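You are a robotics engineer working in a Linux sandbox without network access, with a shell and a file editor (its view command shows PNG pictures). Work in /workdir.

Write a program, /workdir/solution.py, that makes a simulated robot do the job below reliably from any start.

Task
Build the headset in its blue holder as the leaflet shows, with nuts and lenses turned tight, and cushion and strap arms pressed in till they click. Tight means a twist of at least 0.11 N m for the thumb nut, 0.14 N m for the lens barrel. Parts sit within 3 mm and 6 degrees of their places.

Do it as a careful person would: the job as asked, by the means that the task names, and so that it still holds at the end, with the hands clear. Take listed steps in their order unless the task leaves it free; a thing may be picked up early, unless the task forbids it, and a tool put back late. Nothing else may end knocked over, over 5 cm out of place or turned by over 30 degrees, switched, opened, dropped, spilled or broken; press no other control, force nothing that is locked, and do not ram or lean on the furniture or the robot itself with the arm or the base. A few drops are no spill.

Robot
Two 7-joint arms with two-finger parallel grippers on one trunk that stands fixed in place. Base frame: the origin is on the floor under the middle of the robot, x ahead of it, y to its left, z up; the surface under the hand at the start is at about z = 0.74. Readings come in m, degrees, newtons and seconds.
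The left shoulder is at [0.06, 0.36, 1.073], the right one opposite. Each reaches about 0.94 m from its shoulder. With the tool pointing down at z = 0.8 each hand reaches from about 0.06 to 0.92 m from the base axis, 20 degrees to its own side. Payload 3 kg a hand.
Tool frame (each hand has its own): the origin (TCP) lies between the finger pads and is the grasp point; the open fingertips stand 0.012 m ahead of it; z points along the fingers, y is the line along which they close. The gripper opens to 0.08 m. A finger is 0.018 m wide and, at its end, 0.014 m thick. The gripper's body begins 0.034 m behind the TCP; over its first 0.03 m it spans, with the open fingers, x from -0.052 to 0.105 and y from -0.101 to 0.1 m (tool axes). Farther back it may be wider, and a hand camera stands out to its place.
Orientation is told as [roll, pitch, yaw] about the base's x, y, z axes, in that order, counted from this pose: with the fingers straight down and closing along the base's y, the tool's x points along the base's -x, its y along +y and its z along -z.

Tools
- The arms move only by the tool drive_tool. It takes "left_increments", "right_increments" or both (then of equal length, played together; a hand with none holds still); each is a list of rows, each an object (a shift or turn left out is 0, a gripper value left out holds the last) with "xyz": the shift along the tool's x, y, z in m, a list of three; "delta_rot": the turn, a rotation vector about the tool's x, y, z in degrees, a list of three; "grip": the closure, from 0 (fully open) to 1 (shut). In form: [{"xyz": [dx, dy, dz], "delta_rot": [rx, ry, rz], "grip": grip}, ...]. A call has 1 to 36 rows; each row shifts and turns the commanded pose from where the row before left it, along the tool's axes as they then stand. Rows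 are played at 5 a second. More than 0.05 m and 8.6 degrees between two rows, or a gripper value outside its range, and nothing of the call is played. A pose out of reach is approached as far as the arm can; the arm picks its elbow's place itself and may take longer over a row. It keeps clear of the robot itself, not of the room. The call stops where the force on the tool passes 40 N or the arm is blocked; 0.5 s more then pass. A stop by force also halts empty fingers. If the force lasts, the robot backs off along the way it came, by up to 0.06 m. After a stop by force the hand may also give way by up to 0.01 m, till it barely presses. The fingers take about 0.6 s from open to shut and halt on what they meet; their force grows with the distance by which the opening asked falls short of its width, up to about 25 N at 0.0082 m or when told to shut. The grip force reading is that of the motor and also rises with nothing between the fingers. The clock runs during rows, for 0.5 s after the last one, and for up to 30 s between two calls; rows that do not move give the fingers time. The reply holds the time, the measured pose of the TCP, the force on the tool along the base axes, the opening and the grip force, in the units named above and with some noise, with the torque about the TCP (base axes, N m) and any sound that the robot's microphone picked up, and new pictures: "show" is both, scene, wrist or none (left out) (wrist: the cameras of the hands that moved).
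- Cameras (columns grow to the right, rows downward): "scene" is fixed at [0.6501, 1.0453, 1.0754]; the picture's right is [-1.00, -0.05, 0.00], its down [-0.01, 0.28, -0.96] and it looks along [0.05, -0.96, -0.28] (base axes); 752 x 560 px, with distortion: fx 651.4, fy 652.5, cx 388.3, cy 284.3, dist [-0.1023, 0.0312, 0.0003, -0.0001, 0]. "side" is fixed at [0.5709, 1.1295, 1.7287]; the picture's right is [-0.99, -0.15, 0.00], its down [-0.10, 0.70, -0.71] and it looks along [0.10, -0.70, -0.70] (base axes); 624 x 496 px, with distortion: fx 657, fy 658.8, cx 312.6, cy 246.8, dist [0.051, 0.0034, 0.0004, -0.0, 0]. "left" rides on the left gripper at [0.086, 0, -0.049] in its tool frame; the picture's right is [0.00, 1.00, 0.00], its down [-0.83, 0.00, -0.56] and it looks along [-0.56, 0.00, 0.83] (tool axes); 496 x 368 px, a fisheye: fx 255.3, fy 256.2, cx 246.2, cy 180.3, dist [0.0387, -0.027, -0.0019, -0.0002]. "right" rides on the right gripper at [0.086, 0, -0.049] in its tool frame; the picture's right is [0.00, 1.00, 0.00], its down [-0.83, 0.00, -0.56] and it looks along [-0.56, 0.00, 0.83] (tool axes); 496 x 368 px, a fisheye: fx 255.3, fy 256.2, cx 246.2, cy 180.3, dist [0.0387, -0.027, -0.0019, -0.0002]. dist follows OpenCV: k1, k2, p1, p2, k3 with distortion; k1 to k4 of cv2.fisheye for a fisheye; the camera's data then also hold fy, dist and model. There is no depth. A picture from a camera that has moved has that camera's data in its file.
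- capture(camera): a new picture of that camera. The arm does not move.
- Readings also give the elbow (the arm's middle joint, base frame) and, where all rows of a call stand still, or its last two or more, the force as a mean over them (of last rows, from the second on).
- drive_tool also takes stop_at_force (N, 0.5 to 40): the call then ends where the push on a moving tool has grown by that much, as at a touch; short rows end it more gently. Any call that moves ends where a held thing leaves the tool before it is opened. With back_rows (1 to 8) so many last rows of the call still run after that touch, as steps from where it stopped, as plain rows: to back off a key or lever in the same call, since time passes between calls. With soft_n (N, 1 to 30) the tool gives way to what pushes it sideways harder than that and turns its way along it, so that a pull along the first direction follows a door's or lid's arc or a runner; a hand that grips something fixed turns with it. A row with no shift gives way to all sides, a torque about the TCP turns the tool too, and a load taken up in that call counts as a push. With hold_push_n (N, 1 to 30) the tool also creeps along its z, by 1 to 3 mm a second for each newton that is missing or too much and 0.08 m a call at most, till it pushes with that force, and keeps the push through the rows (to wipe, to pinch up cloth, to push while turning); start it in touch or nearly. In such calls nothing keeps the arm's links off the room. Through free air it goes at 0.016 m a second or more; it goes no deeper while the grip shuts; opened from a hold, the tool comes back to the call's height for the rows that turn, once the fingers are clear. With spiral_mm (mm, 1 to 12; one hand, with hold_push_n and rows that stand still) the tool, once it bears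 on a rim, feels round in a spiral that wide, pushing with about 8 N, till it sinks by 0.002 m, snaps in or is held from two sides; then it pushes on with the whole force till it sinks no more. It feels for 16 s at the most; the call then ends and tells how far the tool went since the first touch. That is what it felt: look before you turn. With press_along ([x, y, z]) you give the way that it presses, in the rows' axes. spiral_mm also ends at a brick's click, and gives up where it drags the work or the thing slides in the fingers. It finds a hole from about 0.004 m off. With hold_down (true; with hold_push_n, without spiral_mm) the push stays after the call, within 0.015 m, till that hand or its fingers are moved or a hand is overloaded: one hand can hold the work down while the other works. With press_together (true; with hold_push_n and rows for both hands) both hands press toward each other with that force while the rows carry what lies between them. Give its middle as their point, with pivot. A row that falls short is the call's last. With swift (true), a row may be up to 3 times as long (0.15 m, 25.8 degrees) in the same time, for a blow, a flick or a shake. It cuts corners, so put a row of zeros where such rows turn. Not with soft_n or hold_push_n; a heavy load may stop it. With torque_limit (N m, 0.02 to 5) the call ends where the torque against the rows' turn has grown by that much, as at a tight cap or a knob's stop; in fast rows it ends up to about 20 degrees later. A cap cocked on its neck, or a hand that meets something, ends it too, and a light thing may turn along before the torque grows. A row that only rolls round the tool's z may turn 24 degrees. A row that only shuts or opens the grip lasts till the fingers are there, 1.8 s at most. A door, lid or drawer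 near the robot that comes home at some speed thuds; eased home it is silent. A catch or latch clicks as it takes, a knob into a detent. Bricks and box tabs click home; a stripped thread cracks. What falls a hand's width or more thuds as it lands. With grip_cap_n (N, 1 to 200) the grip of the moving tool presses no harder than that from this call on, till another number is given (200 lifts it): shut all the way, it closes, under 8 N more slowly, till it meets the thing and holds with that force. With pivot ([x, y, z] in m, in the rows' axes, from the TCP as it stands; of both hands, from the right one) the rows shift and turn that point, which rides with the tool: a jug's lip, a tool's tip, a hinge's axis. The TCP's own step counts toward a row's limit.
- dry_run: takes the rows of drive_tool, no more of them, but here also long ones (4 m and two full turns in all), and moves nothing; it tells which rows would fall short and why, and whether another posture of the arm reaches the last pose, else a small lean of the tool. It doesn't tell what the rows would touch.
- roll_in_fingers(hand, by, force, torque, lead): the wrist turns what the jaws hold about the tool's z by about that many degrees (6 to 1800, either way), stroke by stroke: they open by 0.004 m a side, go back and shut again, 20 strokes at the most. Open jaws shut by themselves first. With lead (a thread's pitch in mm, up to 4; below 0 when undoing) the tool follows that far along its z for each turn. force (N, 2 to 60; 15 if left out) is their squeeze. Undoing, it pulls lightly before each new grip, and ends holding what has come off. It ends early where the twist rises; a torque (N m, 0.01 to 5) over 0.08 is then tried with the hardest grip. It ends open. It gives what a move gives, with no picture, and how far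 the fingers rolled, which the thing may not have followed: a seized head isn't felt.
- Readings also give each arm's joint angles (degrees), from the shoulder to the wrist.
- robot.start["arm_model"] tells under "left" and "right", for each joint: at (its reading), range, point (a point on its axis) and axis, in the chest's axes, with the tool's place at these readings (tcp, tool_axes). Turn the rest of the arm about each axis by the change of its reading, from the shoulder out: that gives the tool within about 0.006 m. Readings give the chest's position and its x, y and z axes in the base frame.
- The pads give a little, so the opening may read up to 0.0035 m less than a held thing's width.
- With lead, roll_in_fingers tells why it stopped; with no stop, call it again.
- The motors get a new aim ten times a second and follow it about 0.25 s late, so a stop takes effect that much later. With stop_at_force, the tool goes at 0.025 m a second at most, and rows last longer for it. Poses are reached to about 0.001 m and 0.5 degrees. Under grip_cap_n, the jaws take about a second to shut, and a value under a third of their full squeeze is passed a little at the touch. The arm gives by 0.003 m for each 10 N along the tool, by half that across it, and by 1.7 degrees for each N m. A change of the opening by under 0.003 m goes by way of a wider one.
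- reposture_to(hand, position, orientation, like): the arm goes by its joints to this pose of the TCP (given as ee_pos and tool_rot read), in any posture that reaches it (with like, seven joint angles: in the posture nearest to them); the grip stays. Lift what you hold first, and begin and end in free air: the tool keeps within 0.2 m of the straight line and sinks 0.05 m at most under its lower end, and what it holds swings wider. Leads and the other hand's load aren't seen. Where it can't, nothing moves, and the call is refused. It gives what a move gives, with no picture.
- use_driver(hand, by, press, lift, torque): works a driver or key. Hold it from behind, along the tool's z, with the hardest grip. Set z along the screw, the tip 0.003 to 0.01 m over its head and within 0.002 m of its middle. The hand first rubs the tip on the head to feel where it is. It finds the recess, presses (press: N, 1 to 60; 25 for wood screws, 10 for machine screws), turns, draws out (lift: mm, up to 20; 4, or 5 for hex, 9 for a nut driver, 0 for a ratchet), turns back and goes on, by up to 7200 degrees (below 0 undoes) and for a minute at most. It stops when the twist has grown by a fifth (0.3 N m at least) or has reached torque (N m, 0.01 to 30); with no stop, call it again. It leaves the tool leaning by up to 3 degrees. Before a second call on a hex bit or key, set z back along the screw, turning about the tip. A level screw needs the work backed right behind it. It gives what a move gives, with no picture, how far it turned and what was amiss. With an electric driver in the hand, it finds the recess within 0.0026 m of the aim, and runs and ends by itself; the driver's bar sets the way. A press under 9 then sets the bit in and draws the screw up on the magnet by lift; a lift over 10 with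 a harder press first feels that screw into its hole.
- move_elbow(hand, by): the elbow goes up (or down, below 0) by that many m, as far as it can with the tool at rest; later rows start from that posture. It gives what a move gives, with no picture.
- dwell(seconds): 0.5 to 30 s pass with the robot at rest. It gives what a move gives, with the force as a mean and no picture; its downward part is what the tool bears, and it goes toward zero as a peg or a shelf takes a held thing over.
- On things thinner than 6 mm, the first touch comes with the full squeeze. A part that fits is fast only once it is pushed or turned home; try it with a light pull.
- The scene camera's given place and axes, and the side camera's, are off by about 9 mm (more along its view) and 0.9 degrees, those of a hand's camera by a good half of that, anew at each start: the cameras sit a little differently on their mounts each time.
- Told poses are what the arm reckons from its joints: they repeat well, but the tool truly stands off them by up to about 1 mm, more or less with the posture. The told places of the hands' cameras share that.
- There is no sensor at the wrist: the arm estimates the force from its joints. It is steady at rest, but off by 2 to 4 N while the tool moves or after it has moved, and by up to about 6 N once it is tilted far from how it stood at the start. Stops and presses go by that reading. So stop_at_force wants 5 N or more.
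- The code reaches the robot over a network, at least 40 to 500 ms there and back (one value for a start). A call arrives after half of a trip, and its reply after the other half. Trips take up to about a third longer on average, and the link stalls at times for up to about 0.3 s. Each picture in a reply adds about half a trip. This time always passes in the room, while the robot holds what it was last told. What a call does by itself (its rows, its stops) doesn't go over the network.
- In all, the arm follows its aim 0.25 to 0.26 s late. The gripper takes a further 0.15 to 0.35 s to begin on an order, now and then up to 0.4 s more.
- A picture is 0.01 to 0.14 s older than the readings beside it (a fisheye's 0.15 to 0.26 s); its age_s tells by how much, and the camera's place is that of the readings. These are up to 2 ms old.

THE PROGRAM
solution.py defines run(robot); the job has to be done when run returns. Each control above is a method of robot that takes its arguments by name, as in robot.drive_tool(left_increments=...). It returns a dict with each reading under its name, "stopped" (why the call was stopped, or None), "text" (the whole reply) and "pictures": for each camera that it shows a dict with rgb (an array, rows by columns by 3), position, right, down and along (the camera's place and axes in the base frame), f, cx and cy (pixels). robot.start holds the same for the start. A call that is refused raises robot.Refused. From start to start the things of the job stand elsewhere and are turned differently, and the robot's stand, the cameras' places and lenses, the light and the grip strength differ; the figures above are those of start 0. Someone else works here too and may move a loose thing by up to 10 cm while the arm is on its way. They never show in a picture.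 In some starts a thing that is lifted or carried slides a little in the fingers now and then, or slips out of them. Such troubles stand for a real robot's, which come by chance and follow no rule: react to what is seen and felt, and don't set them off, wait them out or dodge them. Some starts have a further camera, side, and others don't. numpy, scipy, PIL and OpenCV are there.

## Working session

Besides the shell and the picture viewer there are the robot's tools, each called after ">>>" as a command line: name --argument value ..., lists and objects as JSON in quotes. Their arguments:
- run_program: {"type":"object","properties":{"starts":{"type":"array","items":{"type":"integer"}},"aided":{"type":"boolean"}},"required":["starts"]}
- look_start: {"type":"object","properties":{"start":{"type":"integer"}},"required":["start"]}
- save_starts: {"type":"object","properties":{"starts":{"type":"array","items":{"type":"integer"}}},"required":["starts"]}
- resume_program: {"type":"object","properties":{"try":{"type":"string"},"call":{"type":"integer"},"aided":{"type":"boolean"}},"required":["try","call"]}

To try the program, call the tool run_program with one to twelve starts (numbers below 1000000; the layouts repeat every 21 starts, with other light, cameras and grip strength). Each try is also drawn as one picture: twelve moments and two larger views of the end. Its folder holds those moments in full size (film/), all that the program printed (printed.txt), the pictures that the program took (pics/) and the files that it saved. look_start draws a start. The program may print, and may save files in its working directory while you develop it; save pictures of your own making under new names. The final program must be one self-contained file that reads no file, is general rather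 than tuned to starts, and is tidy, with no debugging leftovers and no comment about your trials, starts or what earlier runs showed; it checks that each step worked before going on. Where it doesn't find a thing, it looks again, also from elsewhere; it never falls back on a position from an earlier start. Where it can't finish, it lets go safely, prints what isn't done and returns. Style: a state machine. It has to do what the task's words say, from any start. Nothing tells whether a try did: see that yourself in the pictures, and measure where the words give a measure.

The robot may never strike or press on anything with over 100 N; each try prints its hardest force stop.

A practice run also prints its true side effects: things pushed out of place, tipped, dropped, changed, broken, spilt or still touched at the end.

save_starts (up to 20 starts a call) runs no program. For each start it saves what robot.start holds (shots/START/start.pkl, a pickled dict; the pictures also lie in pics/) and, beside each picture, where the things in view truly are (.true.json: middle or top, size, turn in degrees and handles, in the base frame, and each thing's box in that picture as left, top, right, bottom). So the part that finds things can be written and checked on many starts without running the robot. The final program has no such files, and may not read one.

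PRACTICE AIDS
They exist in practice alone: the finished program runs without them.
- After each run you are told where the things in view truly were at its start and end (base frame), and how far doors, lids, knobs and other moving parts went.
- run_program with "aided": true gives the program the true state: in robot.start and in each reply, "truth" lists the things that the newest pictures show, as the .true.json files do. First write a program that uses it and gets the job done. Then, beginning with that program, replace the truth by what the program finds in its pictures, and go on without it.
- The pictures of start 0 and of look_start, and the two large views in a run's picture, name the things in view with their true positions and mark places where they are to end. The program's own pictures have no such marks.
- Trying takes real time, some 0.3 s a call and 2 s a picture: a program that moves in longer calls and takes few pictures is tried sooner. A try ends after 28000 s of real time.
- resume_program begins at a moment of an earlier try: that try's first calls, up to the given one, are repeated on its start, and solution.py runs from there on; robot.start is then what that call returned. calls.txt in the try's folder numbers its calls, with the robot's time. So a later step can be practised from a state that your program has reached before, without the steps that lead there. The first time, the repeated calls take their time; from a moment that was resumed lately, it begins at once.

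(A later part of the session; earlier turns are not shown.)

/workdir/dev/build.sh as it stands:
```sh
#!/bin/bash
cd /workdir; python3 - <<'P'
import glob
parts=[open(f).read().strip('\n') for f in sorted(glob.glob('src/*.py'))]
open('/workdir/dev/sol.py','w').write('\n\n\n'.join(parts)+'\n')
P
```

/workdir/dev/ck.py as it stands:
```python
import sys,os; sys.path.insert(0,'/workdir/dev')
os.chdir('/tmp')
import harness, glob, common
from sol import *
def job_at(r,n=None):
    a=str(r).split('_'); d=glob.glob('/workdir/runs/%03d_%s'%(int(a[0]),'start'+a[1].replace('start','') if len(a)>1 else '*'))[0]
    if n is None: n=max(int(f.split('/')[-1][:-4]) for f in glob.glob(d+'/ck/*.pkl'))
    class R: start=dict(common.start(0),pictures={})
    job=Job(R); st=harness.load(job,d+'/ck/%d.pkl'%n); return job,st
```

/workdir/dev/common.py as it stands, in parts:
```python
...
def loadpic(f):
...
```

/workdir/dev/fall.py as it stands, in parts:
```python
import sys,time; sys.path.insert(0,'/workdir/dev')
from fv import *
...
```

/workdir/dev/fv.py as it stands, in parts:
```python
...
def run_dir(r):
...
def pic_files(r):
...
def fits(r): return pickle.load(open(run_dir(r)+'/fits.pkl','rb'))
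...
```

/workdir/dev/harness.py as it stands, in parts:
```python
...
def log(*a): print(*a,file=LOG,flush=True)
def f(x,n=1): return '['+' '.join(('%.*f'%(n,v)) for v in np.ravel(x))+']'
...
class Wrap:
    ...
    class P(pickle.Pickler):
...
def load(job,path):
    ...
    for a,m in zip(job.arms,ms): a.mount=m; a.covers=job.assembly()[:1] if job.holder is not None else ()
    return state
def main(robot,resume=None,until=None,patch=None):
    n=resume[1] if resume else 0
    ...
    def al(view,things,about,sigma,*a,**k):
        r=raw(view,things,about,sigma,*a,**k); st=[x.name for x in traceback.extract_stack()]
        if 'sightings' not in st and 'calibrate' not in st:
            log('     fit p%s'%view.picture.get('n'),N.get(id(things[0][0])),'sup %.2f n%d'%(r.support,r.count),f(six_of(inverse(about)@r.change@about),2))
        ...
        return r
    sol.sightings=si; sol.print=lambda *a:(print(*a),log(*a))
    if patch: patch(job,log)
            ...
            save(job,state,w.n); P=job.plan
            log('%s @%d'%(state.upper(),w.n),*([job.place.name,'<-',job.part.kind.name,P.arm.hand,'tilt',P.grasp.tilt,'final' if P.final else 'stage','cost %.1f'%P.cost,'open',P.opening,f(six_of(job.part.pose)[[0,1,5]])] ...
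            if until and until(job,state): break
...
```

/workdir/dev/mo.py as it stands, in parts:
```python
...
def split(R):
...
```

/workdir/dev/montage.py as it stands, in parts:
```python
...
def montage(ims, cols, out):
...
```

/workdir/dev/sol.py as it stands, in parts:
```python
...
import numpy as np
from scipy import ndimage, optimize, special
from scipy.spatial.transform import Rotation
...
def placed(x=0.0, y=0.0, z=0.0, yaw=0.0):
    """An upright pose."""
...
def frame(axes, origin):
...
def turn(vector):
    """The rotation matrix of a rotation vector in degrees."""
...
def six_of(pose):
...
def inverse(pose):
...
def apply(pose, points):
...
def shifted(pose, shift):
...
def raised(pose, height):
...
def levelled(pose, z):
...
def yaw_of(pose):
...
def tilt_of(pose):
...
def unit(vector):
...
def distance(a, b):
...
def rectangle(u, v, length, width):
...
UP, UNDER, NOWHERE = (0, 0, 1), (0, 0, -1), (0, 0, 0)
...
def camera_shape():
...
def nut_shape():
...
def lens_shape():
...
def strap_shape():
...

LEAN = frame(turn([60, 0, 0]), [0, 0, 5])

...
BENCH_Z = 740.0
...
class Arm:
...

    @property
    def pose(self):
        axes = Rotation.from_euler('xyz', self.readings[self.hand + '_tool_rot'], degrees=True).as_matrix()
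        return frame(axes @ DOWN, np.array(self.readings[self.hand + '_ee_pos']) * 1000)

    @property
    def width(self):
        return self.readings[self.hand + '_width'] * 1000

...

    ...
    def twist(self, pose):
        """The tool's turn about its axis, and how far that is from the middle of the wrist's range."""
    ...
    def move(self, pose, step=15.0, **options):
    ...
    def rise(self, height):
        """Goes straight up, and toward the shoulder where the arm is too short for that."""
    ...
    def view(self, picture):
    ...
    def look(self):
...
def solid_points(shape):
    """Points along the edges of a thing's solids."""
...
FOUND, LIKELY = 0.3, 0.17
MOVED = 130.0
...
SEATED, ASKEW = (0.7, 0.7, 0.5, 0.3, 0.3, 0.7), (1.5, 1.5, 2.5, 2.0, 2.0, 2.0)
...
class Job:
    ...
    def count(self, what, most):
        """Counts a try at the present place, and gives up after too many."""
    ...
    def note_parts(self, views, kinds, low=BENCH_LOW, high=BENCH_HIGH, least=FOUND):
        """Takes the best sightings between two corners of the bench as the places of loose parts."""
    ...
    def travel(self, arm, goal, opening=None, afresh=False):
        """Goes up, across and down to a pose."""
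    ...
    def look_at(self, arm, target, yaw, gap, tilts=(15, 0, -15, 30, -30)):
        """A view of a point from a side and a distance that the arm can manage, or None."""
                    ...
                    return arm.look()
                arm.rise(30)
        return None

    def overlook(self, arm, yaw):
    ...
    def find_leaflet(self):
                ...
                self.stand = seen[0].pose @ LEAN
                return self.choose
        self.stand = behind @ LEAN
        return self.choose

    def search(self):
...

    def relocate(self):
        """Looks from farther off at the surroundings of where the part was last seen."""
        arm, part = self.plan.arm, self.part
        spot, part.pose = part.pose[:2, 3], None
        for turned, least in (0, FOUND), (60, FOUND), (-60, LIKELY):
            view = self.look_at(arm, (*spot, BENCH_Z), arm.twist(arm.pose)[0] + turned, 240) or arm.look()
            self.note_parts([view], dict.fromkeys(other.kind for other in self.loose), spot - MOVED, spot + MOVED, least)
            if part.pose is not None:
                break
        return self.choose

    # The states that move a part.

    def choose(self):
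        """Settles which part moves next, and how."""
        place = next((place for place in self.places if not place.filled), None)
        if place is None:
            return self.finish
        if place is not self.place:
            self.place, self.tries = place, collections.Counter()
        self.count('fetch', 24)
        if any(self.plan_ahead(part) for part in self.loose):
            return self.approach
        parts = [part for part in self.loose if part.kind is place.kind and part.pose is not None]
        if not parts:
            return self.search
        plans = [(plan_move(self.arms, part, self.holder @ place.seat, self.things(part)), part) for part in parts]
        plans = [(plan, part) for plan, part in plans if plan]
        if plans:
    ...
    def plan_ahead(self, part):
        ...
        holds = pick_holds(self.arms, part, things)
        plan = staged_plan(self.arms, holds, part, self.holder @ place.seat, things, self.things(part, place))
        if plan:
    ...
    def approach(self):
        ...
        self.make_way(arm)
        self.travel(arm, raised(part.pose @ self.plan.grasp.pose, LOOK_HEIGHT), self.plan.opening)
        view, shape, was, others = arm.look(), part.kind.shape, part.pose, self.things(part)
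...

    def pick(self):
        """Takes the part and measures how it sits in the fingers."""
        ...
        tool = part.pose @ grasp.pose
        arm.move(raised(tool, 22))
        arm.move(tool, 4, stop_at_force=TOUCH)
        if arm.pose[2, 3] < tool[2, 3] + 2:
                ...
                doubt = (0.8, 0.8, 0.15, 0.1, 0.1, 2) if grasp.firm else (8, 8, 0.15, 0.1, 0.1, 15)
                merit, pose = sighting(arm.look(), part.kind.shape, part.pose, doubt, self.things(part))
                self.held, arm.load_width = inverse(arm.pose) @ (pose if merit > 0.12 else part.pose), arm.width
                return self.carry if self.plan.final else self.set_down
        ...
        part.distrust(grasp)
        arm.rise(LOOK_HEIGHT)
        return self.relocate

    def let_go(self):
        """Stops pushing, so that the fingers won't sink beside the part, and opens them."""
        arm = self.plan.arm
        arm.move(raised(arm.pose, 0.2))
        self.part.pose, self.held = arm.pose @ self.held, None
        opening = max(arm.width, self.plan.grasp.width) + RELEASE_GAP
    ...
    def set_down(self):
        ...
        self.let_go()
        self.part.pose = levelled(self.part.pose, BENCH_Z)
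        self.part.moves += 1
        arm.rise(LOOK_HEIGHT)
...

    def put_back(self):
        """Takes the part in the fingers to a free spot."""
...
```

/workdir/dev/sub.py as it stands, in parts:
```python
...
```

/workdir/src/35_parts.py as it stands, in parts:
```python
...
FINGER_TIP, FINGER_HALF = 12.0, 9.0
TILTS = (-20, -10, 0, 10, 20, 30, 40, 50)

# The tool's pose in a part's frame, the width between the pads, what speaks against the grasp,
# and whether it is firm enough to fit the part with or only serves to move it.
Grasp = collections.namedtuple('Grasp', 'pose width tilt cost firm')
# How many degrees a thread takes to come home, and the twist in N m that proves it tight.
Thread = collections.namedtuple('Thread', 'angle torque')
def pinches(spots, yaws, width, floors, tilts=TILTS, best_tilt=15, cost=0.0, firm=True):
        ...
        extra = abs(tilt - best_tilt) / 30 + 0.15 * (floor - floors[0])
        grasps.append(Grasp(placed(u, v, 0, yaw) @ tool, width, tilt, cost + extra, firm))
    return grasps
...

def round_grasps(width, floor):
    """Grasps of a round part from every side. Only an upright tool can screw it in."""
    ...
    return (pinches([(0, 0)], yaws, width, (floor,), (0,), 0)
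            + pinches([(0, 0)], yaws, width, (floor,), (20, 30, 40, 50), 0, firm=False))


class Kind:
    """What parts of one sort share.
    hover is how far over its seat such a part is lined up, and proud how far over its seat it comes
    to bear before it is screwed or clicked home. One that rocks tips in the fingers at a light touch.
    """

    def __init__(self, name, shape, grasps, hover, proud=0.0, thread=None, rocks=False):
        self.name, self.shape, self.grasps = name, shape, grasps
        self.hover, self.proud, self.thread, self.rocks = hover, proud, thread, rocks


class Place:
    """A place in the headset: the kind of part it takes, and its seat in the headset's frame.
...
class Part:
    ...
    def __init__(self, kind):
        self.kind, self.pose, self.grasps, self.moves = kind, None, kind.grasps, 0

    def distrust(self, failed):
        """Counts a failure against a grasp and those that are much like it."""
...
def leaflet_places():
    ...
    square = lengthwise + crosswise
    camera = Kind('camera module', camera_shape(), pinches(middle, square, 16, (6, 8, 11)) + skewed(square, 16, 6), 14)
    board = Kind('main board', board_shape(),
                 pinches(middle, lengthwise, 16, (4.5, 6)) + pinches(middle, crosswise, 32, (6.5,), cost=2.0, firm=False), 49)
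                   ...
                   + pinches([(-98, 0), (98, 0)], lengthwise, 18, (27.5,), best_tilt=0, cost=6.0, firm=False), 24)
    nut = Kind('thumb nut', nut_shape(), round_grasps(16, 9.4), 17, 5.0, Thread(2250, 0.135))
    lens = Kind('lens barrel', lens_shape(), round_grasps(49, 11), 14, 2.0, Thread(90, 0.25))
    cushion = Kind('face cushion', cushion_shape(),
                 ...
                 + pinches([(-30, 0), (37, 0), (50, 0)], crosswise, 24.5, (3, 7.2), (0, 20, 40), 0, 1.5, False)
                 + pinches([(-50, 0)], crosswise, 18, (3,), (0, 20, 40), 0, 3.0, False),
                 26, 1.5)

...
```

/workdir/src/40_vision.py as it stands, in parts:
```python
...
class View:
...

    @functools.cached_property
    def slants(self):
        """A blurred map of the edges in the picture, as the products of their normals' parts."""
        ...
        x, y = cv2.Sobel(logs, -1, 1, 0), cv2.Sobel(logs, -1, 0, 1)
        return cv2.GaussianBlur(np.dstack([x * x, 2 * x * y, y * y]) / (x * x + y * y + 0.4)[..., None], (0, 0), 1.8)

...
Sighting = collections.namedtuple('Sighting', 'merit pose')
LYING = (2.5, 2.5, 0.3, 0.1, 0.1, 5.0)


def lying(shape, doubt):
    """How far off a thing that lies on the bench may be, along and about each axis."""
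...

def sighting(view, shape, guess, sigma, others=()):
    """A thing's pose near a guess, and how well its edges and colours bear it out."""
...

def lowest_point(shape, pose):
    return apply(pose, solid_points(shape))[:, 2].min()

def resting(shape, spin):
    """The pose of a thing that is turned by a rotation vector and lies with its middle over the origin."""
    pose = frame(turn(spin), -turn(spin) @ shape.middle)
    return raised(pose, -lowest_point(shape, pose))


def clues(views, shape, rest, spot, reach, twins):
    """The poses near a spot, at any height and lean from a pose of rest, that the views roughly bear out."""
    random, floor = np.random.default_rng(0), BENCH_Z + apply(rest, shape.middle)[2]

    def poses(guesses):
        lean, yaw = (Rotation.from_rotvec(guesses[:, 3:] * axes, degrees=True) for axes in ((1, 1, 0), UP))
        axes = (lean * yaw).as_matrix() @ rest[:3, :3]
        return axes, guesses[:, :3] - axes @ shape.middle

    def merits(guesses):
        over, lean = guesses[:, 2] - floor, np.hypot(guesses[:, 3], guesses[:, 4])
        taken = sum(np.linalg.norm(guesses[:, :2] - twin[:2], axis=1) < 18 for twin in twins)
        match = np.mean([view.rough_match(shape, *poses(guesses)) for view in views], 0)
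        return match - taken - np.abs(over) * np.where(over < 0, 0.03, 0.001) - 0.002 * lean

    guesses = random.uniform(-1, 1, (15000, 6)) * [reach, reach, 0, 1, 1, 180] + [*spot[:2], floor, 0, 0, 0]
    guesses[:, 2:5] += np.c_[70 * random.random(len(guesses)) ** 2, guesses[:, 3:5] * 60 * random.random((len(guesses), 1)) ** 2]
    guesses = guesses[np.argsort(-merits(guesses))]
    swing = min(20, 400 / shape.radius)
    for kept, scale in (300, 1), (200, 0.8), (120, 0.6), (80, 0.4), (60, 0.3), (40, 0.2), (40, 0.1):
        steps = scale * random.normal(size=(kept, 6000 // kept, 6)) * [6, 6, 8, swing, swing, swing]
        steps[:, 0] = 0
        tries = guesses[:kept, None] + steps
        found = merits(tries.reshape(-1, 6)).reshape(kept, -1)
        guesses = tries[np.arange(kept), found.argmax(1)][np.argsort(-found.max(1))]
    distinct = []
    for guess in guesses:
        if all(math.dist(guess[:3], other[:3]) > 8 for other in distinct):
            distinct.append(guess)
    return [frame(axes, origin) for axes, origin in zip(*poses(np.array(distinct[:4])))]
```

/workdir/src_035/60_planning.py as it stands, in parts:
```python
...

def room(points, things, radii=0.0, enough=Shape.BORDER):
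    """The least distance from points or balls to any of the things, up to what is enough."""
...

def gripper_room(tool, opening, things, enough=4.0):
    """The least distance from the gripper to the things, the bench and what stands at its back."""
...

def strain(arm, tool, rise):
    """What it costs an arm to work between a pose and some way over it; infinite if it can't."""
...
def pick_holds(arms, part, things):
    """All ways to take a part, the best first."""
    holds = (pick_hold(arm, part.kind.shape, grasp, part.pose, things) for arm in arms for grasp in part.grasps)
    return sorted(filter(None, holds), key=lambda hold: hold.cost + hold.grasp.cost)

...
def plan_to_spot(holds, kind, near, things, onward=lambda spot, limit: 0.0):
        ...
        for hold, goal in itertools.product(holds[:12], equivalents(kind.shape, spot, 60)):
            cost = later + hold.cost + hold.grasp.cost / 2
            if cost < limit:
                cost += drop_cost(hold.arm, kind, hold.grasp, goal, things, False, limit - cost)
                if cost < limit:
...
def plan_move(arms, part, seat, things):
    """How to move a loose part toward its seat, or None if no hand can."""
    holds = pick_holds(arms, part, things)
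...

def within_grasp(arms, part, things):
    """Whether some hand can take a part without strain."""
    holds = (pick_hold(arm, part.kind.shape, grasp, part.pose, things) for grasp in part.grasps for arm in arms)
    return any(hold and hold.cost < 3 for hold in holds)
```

View /workdir/v/a.png

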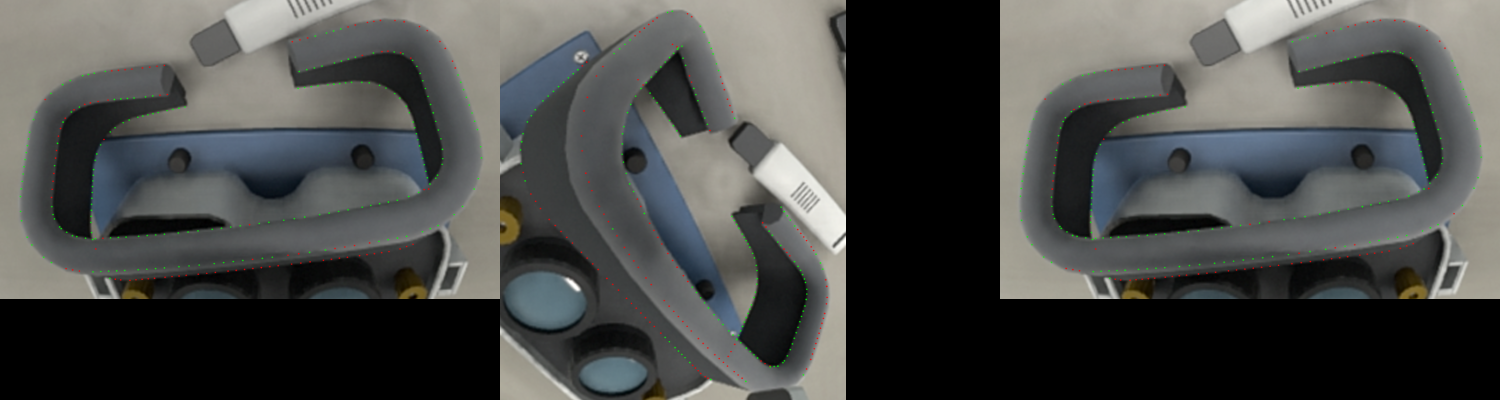

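```bash
cd /workdir; cat > /tmp/e3.py <<'E'
import sys; sys.path.insert(0,'/workdir/dev')
from sub import *
cut('40',"def clues(",None,'''def clues(views, shape, rest, spot, reach, twins):
    """The poses near a spot, at any height and lean from a pose of rest, that the views roughly bear out.

    A guess is the place of the middle, the height of the lowest point, two leans and a turn.
    """
    random, solid = np.random.default_rng(0), solid_points(shape)
    corners = solid[spatial.ConvexHull(solid).vertices]

    def poses(guesses):
        lean, yaw = (Rotation.from_rotvec(guesses[:, 3:] * axes, degrees=True) for axes in ((1, 1, 0), UP))
        axes = (lean * yaw).as_matrix() @ rest[:3, :3]
        return axes, np.c_[guesses[:, :2] - axes[:, :2] @ shape.middle,
                           BENCH_Z + np.abs(guesses[:, 2]) - (axes[:, 2] @ corners.T).min(1)]

    def merits(guesses):
        taken = sum(np.linalg.norm(guesses[:, :2] - twin[:2], axis=1) < 18 for twin in twins)
        match = np.mean([view.rough_match(shape, *poses(guesses)) for view in views], 0)
        return match - taken - 0.001 * (np.abs(guesses[:, 2]) + np.hypot(guesses[:, 3], guesses[:, 4]))

    guesses = random.uniform(-1, 1, (15000, 6)) * [reach, reach, 1, 60, 60, 180] + [*spot[:2], 0, 0, 0, 0]
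    guesses[:, 2] = 90 * guesses[:, 2] ** 3
    guesses[:, 3:5] *= random.random((len(guesses), 1))
    guesses = guesses[np.argsort(-merits(guesses))]
    swing = min(20, 500 / shape.radius)
    for kept, scale in (500, 1), (300, 1), (200, 0.7), (120, 0.5), (80, 0.3), (60, 0.2), (40, 0.1):
        steps = scale * random.normal(size=(kept, 6000 // kept, 6)) * [6, 6, 6, swing, swing, swing]
        steps[:, 0] = 0
        tries = guesses[:kept, None] + steps
        found = merits(tries.reshape(-1, 6)).reshape(kept, -1)
        guesses = tries[np.arange(kept), found.argmax(1)][np.argsort(-found.max(1))]
    distinct = []
    for pose in map(frame, *poses(guesses)):
        if all(np.linalg.norm(apply(pose, corners) - apply(other, corners), axis=1).mean() > 8 for other in distinct):
            distinct.append(pose)
    return distinct[:6]
''')
sub('00',"optimize, special","optimize, spatial, special")
sub('40',"y * y + 0.4)","y * y + 1.0)")
E
python3 /tmp/e3.py; dev/build.sh; python3 dev/fall.py | cut -c1-140 | awk '/^35/{print;n=0;next}{n++; if(n<=3||/s$/)print}'
```

```text
35_44 348 TRUE face cushion [0.682, 0.035, 0.79] yaw -83.0 tilt 48 [0.737, 0.844] last [758.94  50.62 822.27]
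    [755.  49. 786.] yaw 84 tilt 11 -> [750.3  46.4 779.8] yaw 79 tilt 7 sup 0.26 n470 col 0.44 room -4.8 low 5.1
    [686.  41. 776.] yaw 94 tilt 13 -> [689.   36.3 781.7] yaw 98 tilt 18 sup 0.21 n763 col 0.76 room -4.8 low 3.5
    [759.  55. 785.] yaw 80 tilt 14 -> [754.3  54.6 785.3] yaw 74 tilt 16 sup 0.21 n372 col 0.35 room -4.5 low -3.9
   7.9s
35_57 353 TRUE lens barrel [0.768, 0.083, 0.799] yaw -135.0 tilt 0 [0.788, 0.81] last [767.72  82.82 808.12]
    [767.  83. 797.] yaw 105 tilt 2 -> [767.8  83.  797.5] yaw 105 tilt 1 sup 0.40 n399 col 0.86 room 1.1 low 46.5
    [769.  83. 795.] yaw 63 tilt 2 -> [768.1  83.1 797.2] yaw 63 tilt 1 sup 0.40 n400 col 0.86 room 0.7 low 46.2
    [768.  84. 797.] yaw -41 tilt 2 -> [768.   83.1 797.3] yaw -41 tilt 1 sup 0.40 n398 col 0.83 room 0.8 low 46.2
   7.5s
35_59 156 TRUE screen carrier [0.842, 0.044, 0.758] yaw -95.0 tilt 158 [0.738, 0.777] last [767.25  50.55 813.83]
    [799.  36. 804.] yaw -74 tilt 41 -> [799.1  36.3 804.3] yaw -74 tilt 40 sup 0.25 n392 col 0.66 room -2.5 low 4.4
    [833.  49. 753.] yaw -91 tilt 9 -> [832.5  49.6 751.7] yaw -90 tilt 5 sup 0.26 n1003 col 0.81 room -2.5 low 0.8
    [835.  39. 751.] yaw -90 tilt 6 -> [833.2  40.5 749.7] yaw -89 tilt 6 sup 0.26 n959 col 0.82 room -1.2 low -6.2
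   7.5s
35_60 240 TRUE visor housing [0.647, 0.119, 0.761] yaw -91.0 tilt 5 [0.74, 0.782] last [670.71  98.66 814.62]
    [649. 117. 761.] yaw -91 tilt 4 -> [647.7 117.5 760.8] yaw -91 tilt 5 sup 0.58 n2067 col 0.91 room 0.2 low -0.3
    [652. 113. 768.] yaw -91 tilt 9 -> [648.1 117.4 761.3] yaw -91 tilt 5 sup 0.57 n2071 col 0.91 room 0.1 low -0.3
    [645. 117. 765.] yaw -90 tilt 5 -> [647.7 117.5 760.8] yaw -91 tilt 5 sup 0.58 n2056 col 0.90 room -0.0 low -0.1
   8.0s
35_60 427 TRUE thumb nut [0.598, 0.045, 0.748] yaw 141.0 tilt 180 [0.74, 0.757] last [680.66  86.81 778.39]
    [600.  44. 749.] yaw -56 tilt 4 -> [599.5  44.2 746.9] yaw -56 tilt 4 sup 0.41 n211 col 0.53 room 22.6 low -2.1
    [601.  45. 749.] yaw 108 tilt 6 -> [599.4  44.6 746.9] yaw 108 tilt 7 sup 0.44 n214 col 0.51 room 22.2 low -2.4
    [600.  41. 750.] yaw -178 tilt 22 -> [598.8  41.1 748.3] yaw -178 tilt 22 sup 0.36 n194 col 0.54 room 23.0 low -1.9
   6.8s
35_61 96 TRUE camera module [0.711, -0.058, 0.756] yaw -172.0 tilt 0 [0.748, 0.764] last [727.13 -96.73 774.09]
    [711. -57. 750.] yaw 5 tilt 2 -> [711.  -57.5 751.5] yaw 7 tilt 1 sup 0.79 n210 col 0.75 room -2.4 low 3.6
    [710. -57. 749.] yaw -84 tilt 2 -> [710.  -57.  749.7] yaw -83 tilt 3 sup 0.76 n210 col 0.75 room -2.5 low 1.4
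    [710. -57. 749.] yaw 96 tilt 2 -> [710.9 -57.7 751.3] yaw 98 tilt 0 sup 0.78 n210 col 0.75 room -2.5 low 3.5
   6.7s
35_62 79 TRUE main board [0.686, 0.092, 0.755] yaw -114.0 tilt 7 [0.74, 0.77] last [682.27  71.96 774.61]
    [685.  92. 754.] yaw -114 tilt 5 -> [685.3  92.5 753.1] yaw -114 tilt 7 sup 0.70 n1220 col 0.96 room 0.0 low -1.5
    [685.  93. 755.] yaw -115 tilt 16 -> [685.7  92.3 753.7] yaw -114 tilt 4 sup 0.60 n1215 col 0.96 room -1.3 low 2.4
    [687.  95. 755.] yaw -116 tilt 7 -> [685.3  92.7 753.2] yaw -114 tilt 7 sup 0.70 n1206 col 0.96 room -0.5 low -1.3
   7.4s
35_57 368 TRUE lens barrel [0.661, -0.058, 0.751] yaw 106.0 tilt 0 [0.74, 0.761] last [678.7  -34.65 807.44]
    [660. -60. 753.] yaw 104 tilt 6 -> [661.  -58.8 751.1] yaw 104 tilt 5 sup 0.42 n368 col 0.77 room 7.8 low -1.4
    [661. -59. 753.] yaw -79 tilt 6 -> [661.  -58.8 751. ] yaw -79 tilt 5 sup 0.42 n371 col 0.78 room 7.7 low -1.5
    [660. -58. 753.] yaw 149 tilt 7 -> [660.3 -58.1 752.5] yaw 149 tilt 7 sup 0.48 n378 col 0.78 room 8.6 low -0.6
   7.3s
35_60 229 TRUE visor housing [0.838, -0.16, 0.757] yaw -88.0 tilt 0 [0.74, 0.774] last [789.73 -82.48 814.31]
    [ 840. -160.  757.] yaw -88 tilt 0 -> [ 838.7 -160.6  756.7] yaw -88 tilt 0 sup 0.43 n1760 col 0.68 room 31.8 low -0.5
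    [ 842. -155.  763.] yaw -88 tilt 1 -> [ 838.8 -160.5  756.8] yaw -88 tilt 0 sup 0.43 n1762 col 0.68 room 31.8 low -0.4
    [ 840. -161.  757.] yaw 92 tilt 0 -> [ 838.7 -160.6  756.7] yaw 92 tilt 0 sup 0.39 n1720 col 0.61 room 31.8 low -0.4
   7.7s
35_60 416 TRUE thumb nut [0.613, 0.014, 0.748] yaw -130.0 tilt 0 [0.74, 0.757] last [662.26  67.34 765.78]
    [611.  13. 749.] yaw 84 tilt 3 -> [612.9  13.3 747.6] yaw 84 tilt 1 sup 0.68 n217 col 0.75 room 22.0 low -1.1
    [611.  13. 749.] yaw -25 tilt 1 -> [613.   13.3 747.6] yaw -25 tilt 1 sup 0.67 n218 col 0.74 room 21.9 low -1.0
    [612.  14. 749.] yaw -136 tilt 3 -> [613.1  13.3 747.5] yaw -135 tilt 0 sup 0.68 n218 col 0.74 room 21.7 low -1.1
   6.7s
35_61 59 TRUE camera module [0.819, 0.283, 0.748] yaw 27.0 tilt 0 [0.74, 0.756] last [793.87 199.56 766.19]
    [821. 284. 749.] yaw 24 tilt 5 -> [819.3 284.1 745.9] yaw 25 tilt 4 sup 0.56 n261 col 0.56 room 11.1 low -2.6
    [821. 283. 749.] yaw -62 tilt 2 -> [819.5 282.9 745.4] yaw -64 tilt 3 sup 0.61 n258 col 0.56 room 11.2 low -2.8
    [820. 284. 748.] yaw 110 tilt 4 -> [819.2 283.9 745.8] yaw 114 tilt 3 sup 0.56 n252 col 0.56 room 10.9 low -2.4
   6.6s
```

```bash
cd /workdir; cat > /tmp/t.py <<'E'
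import sys; sys.path.insert(0,'/workdir/dev')
from fv import *
ims=[]
for r in ('31_45','31_50','31_55'):
    pf=pic_files(r); k=0; seen=set()
    for m,tool,mount,width,things,others in fits(r):
        if things[0][0]=='strap arm' and m not in seen and tilt_of(things[0][1])<2 and width>30 and k<2:
            seen.add(m); k+=1
            v=View(common.loadpic(pf[m]),tool,mount,width); P=plane_points((-62,-16),(62,16),.2,10.8).transpose(1,0,2)
            im=v.sample(v.rgb,v.project(apply(things[0][1],P)))[:,:,::-1].copy(); ims.append(im)
            g=im[70:90].mean((0,2)); mins=[round(-62+i*.2,1) for i in range(150,600) if g[i]==g[i-7:i+8].min() and g[i]<g[i-10:i+11].max()-15]
            i=int((mins[len(mins)//2]+62)/.2) if mins else 0; c=im[:,i].mean(1); print(r,m,mins,(np.flatnonzero(c[25:135]<(c[30]+c[80])/2)[[0,-1]]+25)*.2-16)
montage(ims,2,'/workdir/v/a.png')
E
python3 /tmp/t.py; grep -n "\.tilt\b" src/*.py
```

```text
31_45 39 [-7.2, -3.8, -0.2, 3.6, 6.8, 10.0, 48.8, 51.0] [-5.8  6.2]
31_45 380 [-7.6, -4.0, -0.8, 2.8, 6.4, 10.0, 49.0] [-6.   5.4]
31_50 39 [-7.6, -3.8, -0.6, 3.0, 6.4, 10.2, 48.6, 51.0] [-5.8 10.8]
31_50 379 [-7.4, -4.0, -0.4, 3.0, 6.6, 10.0, 49.4] [-5.8  5.4]
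31_55 360 [-6.6, -3.2, 0.0, 3.2, 7.0, 10.6, 50.4] [-6.  6.]
31_55 372 [-7.8, -4.4, -0.8, 2.4, 6.2, 9.6, 49.2] [-5.8  6.2]
```

View /workdir/v/a.png

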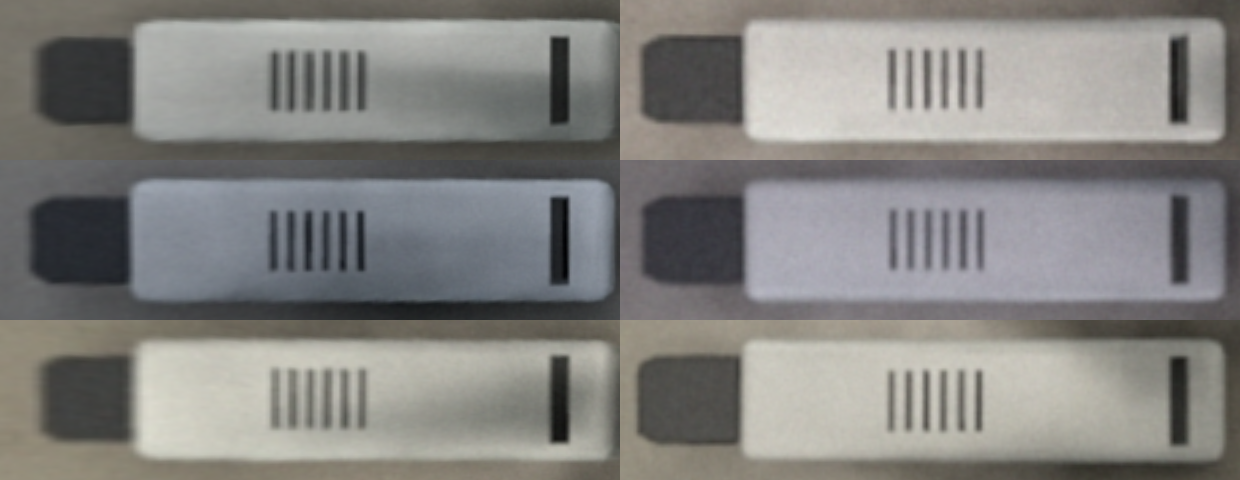

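```bash
cd /workdir; cat > /tmp/e4.py <<'E'
import sys; sys.path.insert(0,'/workdir/dev')
from sub import *
# --- shapes
s=open('/workdir/src/60_planning.py').read(); i=s.index('@functools.cache\ndef solid_points'); j=s.index('def gripper_room')
moved=s[i:j]; open('/workdir/src/60_planning.py','w').write(s[:i]+s[j:])
cut('40',"def lowest_point(","def clues(","")
k=moved.index('def room(')
open('/workdir/src/20_shape.py','a').write('\n\n'+moved[:k]+'''def resting(shape, spin):
    """The pose of a thing that is turned by a rotation vector and lies with its middle over the origin."""
    pose = frame(turn(spin), -turn(spin) @ shape.middle)
    return raised(pose, -apply(pose, solid_points(shape))[:, 2].min())


'''+moved[k:].rstrip()+'\n')
sub('30',"LEAN = frame(",'''def grille_shape():
    """The speaker's slits, which only the outer face of a strap arm has."""
    shape = Shape(2.0)
    for u, _ in grid(1.25, 0, 17.5, 0, 6, 1):
        shape.prism(rectangle(u, 0, 1.5, 12), 10, 10.8, sign=-1, crease=0, sides=0, foot=0)
        shape.mark(rectangle(u, 0, 1.5, 12), 10.8, -1)
    return shape.finish()


LEAN = frame(''')
sub('30',"        shape.prism(rectangle(u, 0, 1.5, 12), 10, 10.8, sign=-1, crease=0, sides=0, foot=0)\n","        shape.bulk(rectangle(u, 0, 1.5, 12), 10, 10.8)\n")
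# --- vision
sub('40',"def clues(views, shape, rest, spot, reach, twins):","def clues(views, shape, spin, spot, reach, twins):")
sub('40',"lean from a pose of rest, that","lean from a spin, that")
sub('40',"as_matrix() @ rest[:3, :3]","as_matrix() @ turn(spin)")
open('/workdir/src/40_vision.py','a').write('''

def on_bench(pose):
    """Whether a pose is that of a thing that stands upright on the bare bench."""
    return np.array_equal(pose[2], [0, 0, 1, BENCH_Z])


def tumbled_sighting(views, shape, spins, spot, reach, others):
    """How a thing lies near a spot, by several views: turned by one of the spins, leaning, or on other things."""
    twins = [apply(pose, shape.middle) for other, pose in others if other is shape]
    best = Sighting(0.0, None)
    for guess in itertools.chain(*(clues(views, shape, spin, spot, reach, twins) for spin in spins)):
        fit = align(views, [(shape, guess)], frame(np.eye(3), apply(guess, shape.middle)), TUMBLED, others)
        pose = fit.change @ guess
        points = apply(pose, solid_points(shape))
        gap = min(room(points, others), points[:, 2].min() - BENCH_Z)
        merit = fit.support * views.colour_match(shape, pose, others, True) / (1 + (gap / 12) ** 2)
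        if merit > best.merit:
            level = levelled(shifted(pose, apply(pose, shape.middle) - apply(levelled(pose, 0), shape.middle)), BENCH_Z)
            flat = np.abs(points - apply(level, solid_points(shape))).max() < 3.5
            best = Sighting(merit, level if flat else pose)
    return best
''')
sub('40',"LYING = (2.5, 2.5, 0.3, 0.1, 0.1, 5.0)","LYING, TUMBLED = (2.5, 2.5, 0.3, 0.1, 0.1, 5.0), (3.0, 3.0, 3.0, 4.0, 4.0, 4.0)")
# --- parts
cut('35',"# The tool's pose in a part's frame","# How many degrees",'''ON_FOOT, ON_SIDE, ON_BACK = (0, 0, 0), (0, 90, 0), (0, 180, 0)
OTHER_FACE = frame(turn([180, 0, 0]), [0, 0, 11.2])

# The tool's pose in a part's frame, the width between the pads, what speaks against the grasp, and
# whether it is firm enough to fit the part with or only serves to move it. One for a part that has
# tipped over has a landing: the pose on the bench in which to let go, so that the part falls back.
Grasp = collections.namedtuple('Grasp', 'pose width cost firm landing', defaults=[None])
''')
sub('35',"TILTS = (-20, -10, 0, 10, 20, 30, 40, 50)\n\n","TILTS = (-20, -10, 0, 10, 20, 30, 40, 50)\n")
sub('35',"width, tilt, cost + extra, firm))","width, cost + extra, firm))")
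sub('35',"class Kind:",'''def righting(shape, width, yaws):
    """Grasps that tip a part from its side onto its foot, and from its back onto its side."""
    spots = grid(5, 0, 10, 0, 3, 1)
    leaning = pinches(spots, (0,), width, (1.5,), (45,)) + pinches(spots, (180,), width, (1.5,), (-25,))
    return [Grasp(placed(yaw=yaw) @ inverse(resting(shape, [0, spin, 0])) @ grasp.pose, width, grasp.cost + spin / 30, False,
                  resting(shape, [0, spin - 70, 0]) @ placed(yaw=-yaw))
            for grasp, spin, yaw in itertools.product(leaning, (90, 180), yaws)]


def toppling(shape):
    """Grasps that lay a long part over when it stands on its edge."""
    return [Grasp(inverse(resting(shape, [90, 0, 0])) @ grasp.pose, grasp.width, grasp.cost, False, resting(shape, [58, 0, 0]))
            for grasp in pinches(grid(10, 0, 60, 0, 3, 1), (0, 180), shape.height, (14, 17), (0, 20))]


class Kind:''')
sub('35','''One that rocks tips in the fingers at a light touch.
    """

    def __init__(self, name, shape, grasps, hover, proud=0.0, thread=None, rocks=False):
        self.name, self.shape, self.grasps = name, shape, grasps
        self.hover, self.proud, self.thread, self.rocks = hover, proud, thread, rocks
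''','''One that rocks tips in the fingers at a light touch.
    spins are the ways it can lie after a fall. If it is alike on both faces, a badge tells the right one.
    """

    def __init__(self, name, shape, grasps, hover, proud=0.0, thread=None, rocks=False, spins=(ON_FOOT,), badge=None):
        self.name, self.shape, self.grasps = name, shape, grasps
        self.hover, self.proud, self.thread, self.rocks = hover, proud, thread, rocks
        self.spins, self.badge = spins, badge
''')
sub('35','''        self.kind, self.pose, self.grasps, self.moves = kind, None, kind.grasps, 0
''','''        self.kind, self.pose, self.grasps = kind, None, kind.grasps
        self.moves, self.face_down = 0, False

    def seat(self, place):
        return place.seat @ OTHER_FACE if self.face_down else place.seat
''')
sub('35',"""    camera = Kind('camera module', camera_shape(), pinches(middle, square, 16, (6, 8, 11)) + skewed(square, 16, 6), 14)
""","""    all_round, any_way = range(0, 360, 15), (ON_FOOT, ON_SIDE, ON_BACK)
    camera = Kind('camera module', camera_shape(),
                  pinches(middle, square, 16, (6, 8, 11)) + skewed(square, 16, 6) + righting(camera_shape(), 16, square),
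                  14, spins=any_way)
""")
sub('35',"""round_grasps(16, 9.4), 17, 5.0, Thread(2250, 0.135))""","""round_grasps(nut_shape(), 16, 9.4), 17, 5.0, Thread(2250, 0.135), spins=any_way)""")
sub('35',"""round_grasps(49, 11), 14, 2.0, Thread(90, 0.25))""","""round_grasps(lens_shape(), 49, 11), 14, 2.0, Thread(90, 0.25), spins=any_way)""")
sub('35',"all_round, any_way = range(0, 360, 15), (ON_FOOT, ON_SIDE, ON_BACK)","any_way = ON_FOOT, ON_SIDE, ON_BACK")
s=open('/workdir/src/35_parts.py').read(); i=s.index('def round_grasps'); j=s.index('def righting'); k=s.index('class Kind')
rg=s[i:j].replace('round_grasps(width, floor)','round_grasps(shape, width, floor)').replace("0, firm=False))","0, firm=False) + righting(shape, width, yaws))")
open('/workdir/src/35_parts.py','w').write(s[:i]+s[j:k]+rg+s[k:])
sub('35',"""(0, 20, 40), 0, 3.0, False),
                 26, 1.5)""","""(0, 20, 40), 0, 3.0, False) + toppling(strap_shape()),
                 26, 1.5, spins=(ON_FOOT, (90, 0, 0)), badge=grille_shape())""")
for n in 'camera nut lens strap'.split(): sub('30','def %s_shape'%n,'@functools.cache\ndef %s_shape'%n)
# --- planning
sub('60','''    holds = (pick_hold(arm, part.kind.shape, grasp, part.pose, things) for arm in arms for grasp in part.grasps)
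''','''    holds = (pick_hold(arm, part.kind.shape, grasp, part.pose, things) for arm in arms for grasp in part.fit_grasps())
''')
sub('60',"for grasp in part.grasps for arm in arms)","for grasp in part.fit_grasps() for arm in arms)")
sub('35',"    def distrust(",'''    @property
    def tipped(self):
        return tilt_of(self.pose) > 60

    def fit_grasps(self):
        return [grasp for grasp in self.grasps if (grasp.landing is not None) == self.tipped]

    def distrust(''')
sub('60',"""            cost = later + hold.cost + hold.grasp.cost / 2
""","""            cost = later + hold.cost + hold.grasp.cost / 2
            goal = goal if hold.grasp.landing is None else goal @ hold.grasp.landing
""")
cut('60','''    """How to move a loose part''',"def within_grasp",'''    """How to move a loose part toward its seat, or None if no hand can. One that has tumbled is laid down first."""
    holds = pick_holds(arms, part, things)
    if part.tipped:
        return plan_to_spot(holds, part.kind, part.pose[:2, 3] - [100, 0], things)
    direct = direct_plan(holds, part.kind, seat, things)
    cost = direct.cost if direct and on_bench(part.pose) else math.inf
    if cost < 3.5 + 4 * part.moves:
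        return direct
    staged = staged_plan(arms, holds, part, seat, things, things)
    return staged if staged and staged.cost + 2 < cost else direct


''')
sub('60',"def strain(",'''def drawn_back(tool, by):
    """A tool's pose on its way to a grasp: as far upward as is square to the line along which it closes."""
    return shifted(tool, by * unit(np.cross(tool[:3, 1], np.cross(UP, tool[:3, 1]))))


def strain(''')
# --- job
cut('70',"    def relocate(self):","    # The states that move a part.",'''    def relocate(self):
        """Looks from farther off whether the part lies near where it was last seen."""
        arm, part, was = self.plan.arm, self.part, self.part.pose
        spot, part.pose = was[:2, 3], None
        view = self.look_at(arm, (*spot, BENCH_Z), arm.twist(arm.pose)[0], 240) or arm.look()
        self.note_parts([view], dict.fromkeys(other.kind for other in self.loose), spot - MOVED, spot + MOVED)
        if part.pose is not None and on_bench(was) and self.count('relocate', 20) % 2:
            return self.choose
        part.pose = was if part.pose is None else part.pose
        return self.examine

    def examine(self):
        """Looks from all round, far and then near, how the part has come to lie."""
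        arm, part, kind = self.plan.arm, self.part, self.part.kind
        spot, others = apply(levelled(part.pose, BENCH_Z), kind.shape.middle), self.things(part)
        for gap, tilts, spins, reach in ((240, (15, 0, 30), kind.spins[:1], MOVED),
                                         (110 + kind.shape.radius, (-10, 5, 20), kind.spins, 15)):
            views = (self.look_at(arm, spot, yaw - arm.side * 45, gap, tilts) for yaw in (0, 100, -100, 50, -50, 140, -140))
            views = Views(itertools.islice(filter(None, views), 3)) or Views([arm.look()])
            merit, part.pose = tumbled_sighting(views, kind.shape, spins, spot, reach, others)
            spot = spot if part.pose is None else apply(part.pose, kind.shape.middle)
        if merit < FOUND:
            part.pose = None
        elif kind.badge and not part.tipped:
            part.face_down = align(views, [(kind.badge, part.pose)], part.pose, SEATED, others).support < FOUND
        return self.choose

''')
sub('70',"""        plans = [(plan_move(self.arms, part, self.holder @ place.seat, self.things(part)), part) for part in parts]
""","""        parts = [part for part in parts if not on_bench(part.pose)] or parts
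        plans = [(plan_move(self.arms, part, self.holder @ part.seat(place), self.things(part)), part) for part in parts]
""")
sub('70',"staged_plan(self.arms, holds, part, self.holder @ place.seat,","staged_plan(self.arms, holds, part, self.holder @ part.seat(place),")
cut('70',"        self.travel(arm, raised(part.pose @ self.plan.grasp.pose, LOOK_HEIGHT)","    def pick(",'''        self.travel(arm, drawn_back(part.pose @ self.plan.grasp.pose, LOOK_HEIGHT), self.plan.opening)
        view, shape, was, others = arm.look(), part.kind.shape, part.pose, self.things(part)
        near, far = (align(view, [(shape, was)], was, lying(shape, was, doubt), others) for doubt in (1.5, 6.0))
        fit = far if near.support < 0.6 and far.support > near.support + 0.08 else near
        pose = fit.change @ was
        if fit.support < 0.55 and fit.support * view.colour_match(shape, pose, others, not on_bench(was)) < LIKELY:
            part.distrust(self.plan.grasp)
            return self.relocate
        part.pose = levelled(pose, BENCH_Z) if on_bench(was) else pose
        return self.pick if distance(was, pose) < 4 else self.choose

''')
s=open('/workdir/src/40_vision.py').read(); i=s.index('def on_bench'); j=s.index('def tumbled_sighting'); ob=s[i:j]; s=s[:i]+s[j:]
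i=s.index('def lying('); j=s.index('def sighting(')
s=s[:i]+ob+'''def lying(shape, pose, doubt):
    """How far off a thing that lies at a pose may be, along and about each axis."""
    swing = min(5.0, math.degrees(doubt / shape.radius))
    if on_bench(pose):
        return doubt, doubt, 0.3, 0.1, 0.1, swing if shape.period else 0.01
    return np.repeat([doubt, swing], 3) / 2


'''+s[j:]
open('/workdir/src/40_vision.py','w').write(s)
sub('70',"        arm.move(raised(tool, 22))\n","        arm.move(drawn_back(tool, 22))\n")
sub('70',"""                merit, pose = sighting(arm.look(), part.kind.shape, part.pose, doubt, self.things(part))
""","""                doubt = doubt if on_bench(part.pose) else TUMBLED
                merit, pose = sighting(arm.look(), part.kind.shape, part.pose, doubt, self.things(part))
""")
cut('70',"        self.part.pose = levelled(self.part.pose, BENCH_Z)\n        self.part.moves","    def put_back",'''        arm.rise(LOOK_HEIGHT)
        if self.plan.grasp.landing is not None:
            return self.examine
        self.part.pose = levelled(self.part.pose, BENCH_Z)
        self.part.moves += 1
        return self.choose

''')
sub('70',"""        arm.rise(30)
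        return self.relocate
""","""        arm.rise(30)
        return self.examine
""")
sub('70',"""                return self.choose
        return self.relocate
""","""                return self.choose
        return self.examine
""")
sub('/workdir/dev/harness.py',"'tilt',P.grasp.tilt,","'tilt %.0f'%(180-tilt_of(P.grasp.pose)),")
sub('/workdir/dev/harness.py',"f(six_of(job.part.pose)[[0,1,5]])] if","f(np.r_[job.part.pose[:3,3],yaw_of(job.part.pose),tilt_of(job.part.pose)]),'DOWN'*getattr(job.part,'face_down',0)] if")
sub('/workdir/dev/harness.py',"'calibrate' not in st:","'calibrate' not in st and not isinstance(view,Views):")
sub('/workdir/dev/harness.py',"    sol.sightings=si;","""    raw3=sol.tumbled_sighting; TUM=[]
    def ts(views,shape,spins,spot,reach,others):
        r=raw3(views,shape,spins,spot,reach,others)
        log('     TUMBLED',[v.picture.get('n') for v in views],N.get(id(shape)),'merit %.2f'%r.merit,r.pose is not None and (f(apply(r.pose,shape.middle))+' yaw %.0f tilt %.0f'%(yaw_of(r.pose),tilt_of(r.pose))+' flat'*on_bench(r.pose)))
        b=job.part.kind.badge
        if b and r.pose is not None: log('       badge %.2f'%raw(views,[(b,r.pose)],r.pose,SEATED,others).support)
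        TUM.append(([(v.picture.get('n'),v.tool,v.mount,v.width) for v in views],N.get(id(shape)),spins,spot,reach,[(N.get(id(s)),p) for s,p in others],r.merit,r.pose)); pickle.dump(TUM,open('tumbled.pkl','wb'))
        return r
    sol.tumbled_sighting=ts
    sol.sightings=si;""")
sub('/workdir/dev/harness.py',"    return state\ndef main","""    for p in job.loose:
        if not hasattr(p,'face_down'): p.face_down=False; p.grasps=p.kind.grasps
    if job.plan and not (job.plan.grasp.landing is None or isinstance(job.plan.grasp.landing,np.ndarray)):
        g=job.plan.grasp; job.plan=job.plan._replace(grasp=Grasp(g[0],g[1],g[3],g[4]))
    return state
def main""")
E
python3 /tmp/e4.py && dev/build.sh && cat > dev/tiptest.py <<'E'
import sys,time; sys.path.insert(0,'/workdir/dev')
from fv import *
from ck import job_at
import os
def first(r,name):
    L=open(run_dir(r)+'/log.txt').read(); return int(re.search(r'APPROACH @(\d+) '+name,L).group(1))
rng=np.random.default_rng(0)
for name,spins in (('left camera',[ON_SIDE,ON_BACK]),('left thumb',[ON_SIDE,ON_BACK]),('left lens',[ON_SIDE,ON_BACK]),('left strap',[(90,0,0),'down']),('right strap',['down'])):
    job,st=job_at('31_45',first('31_45',name)); part=job.part; sh=part.kind.shape
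    for spin in spins:
        out=[]; t0=time.time()
        for k in range(8):
            while True:
                part.face_down=spin=='down'
                part.pose=placed(rng.uniform(580,800),rng.uniform(-250,300),740,rng.uniform(0,360))
                if not part.face_down: part.pose=part.pose@resting(sh,spin)@placed(yaw=0 if sh.period else rng.uniform(0,360))
                if room(apply(part.pose,solid_points(sh)),job.things(part))>15: break
            p=plan_move(job.arms,part,job.holder@part.seat(job.place),job.things(part))
            out.append(p and '%s%.1f/%.0f'%('F'*p.final,p.cost,tilt_of(p.goal)))
        print(name,spin,out,'%.1fs'%((time.time()-t0)/8))
E
python3 dev/tiptest.py
```

```text
left camera (0, 90, 0) [None, None, None, None, None, None, None, None] 0.0s
left camera (0, 180, 0) [None, None, None, None, None, None, None, None] 0.0s
left thumb (0, 90, 0) [None, '3.0/20', None, None, None, None, None, None] 0.2s
left thumb (0, 180, 0) ['4.5/110', '4.5/110', '5.6/110', '4.5/110', '5.6/110', '5.6/110', '4.3/110', '4.3/110'] 2.0s
left lens (0, 90, 0) [None, None, None, None, None, None, None, None] 0.1s
left lens (0, 180, 0) ['4.3/110', '4.3/110', '4.3/110', '4.3/110', '4.3/110', '4.3/110', '4.3/110', '4.3/110'] 0.5s
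left strap (90, 0, 0) [None, None, None, None, None, None, None, None] 6.4s
left strap down ['1.9/0', '0.8/0', '0.8/0', 'F0.6/90', 'F0.6/90', '0.8/0', '0.9/0', '6.7/0'] 0.6s
right strap down ['F1.8/90', '5.0/0', '2.0/0', 'F1.8/90', 'F1.8/90', 'F1.8/90', 'F1.8/90', 'F1.8/90'] 0.5s
```

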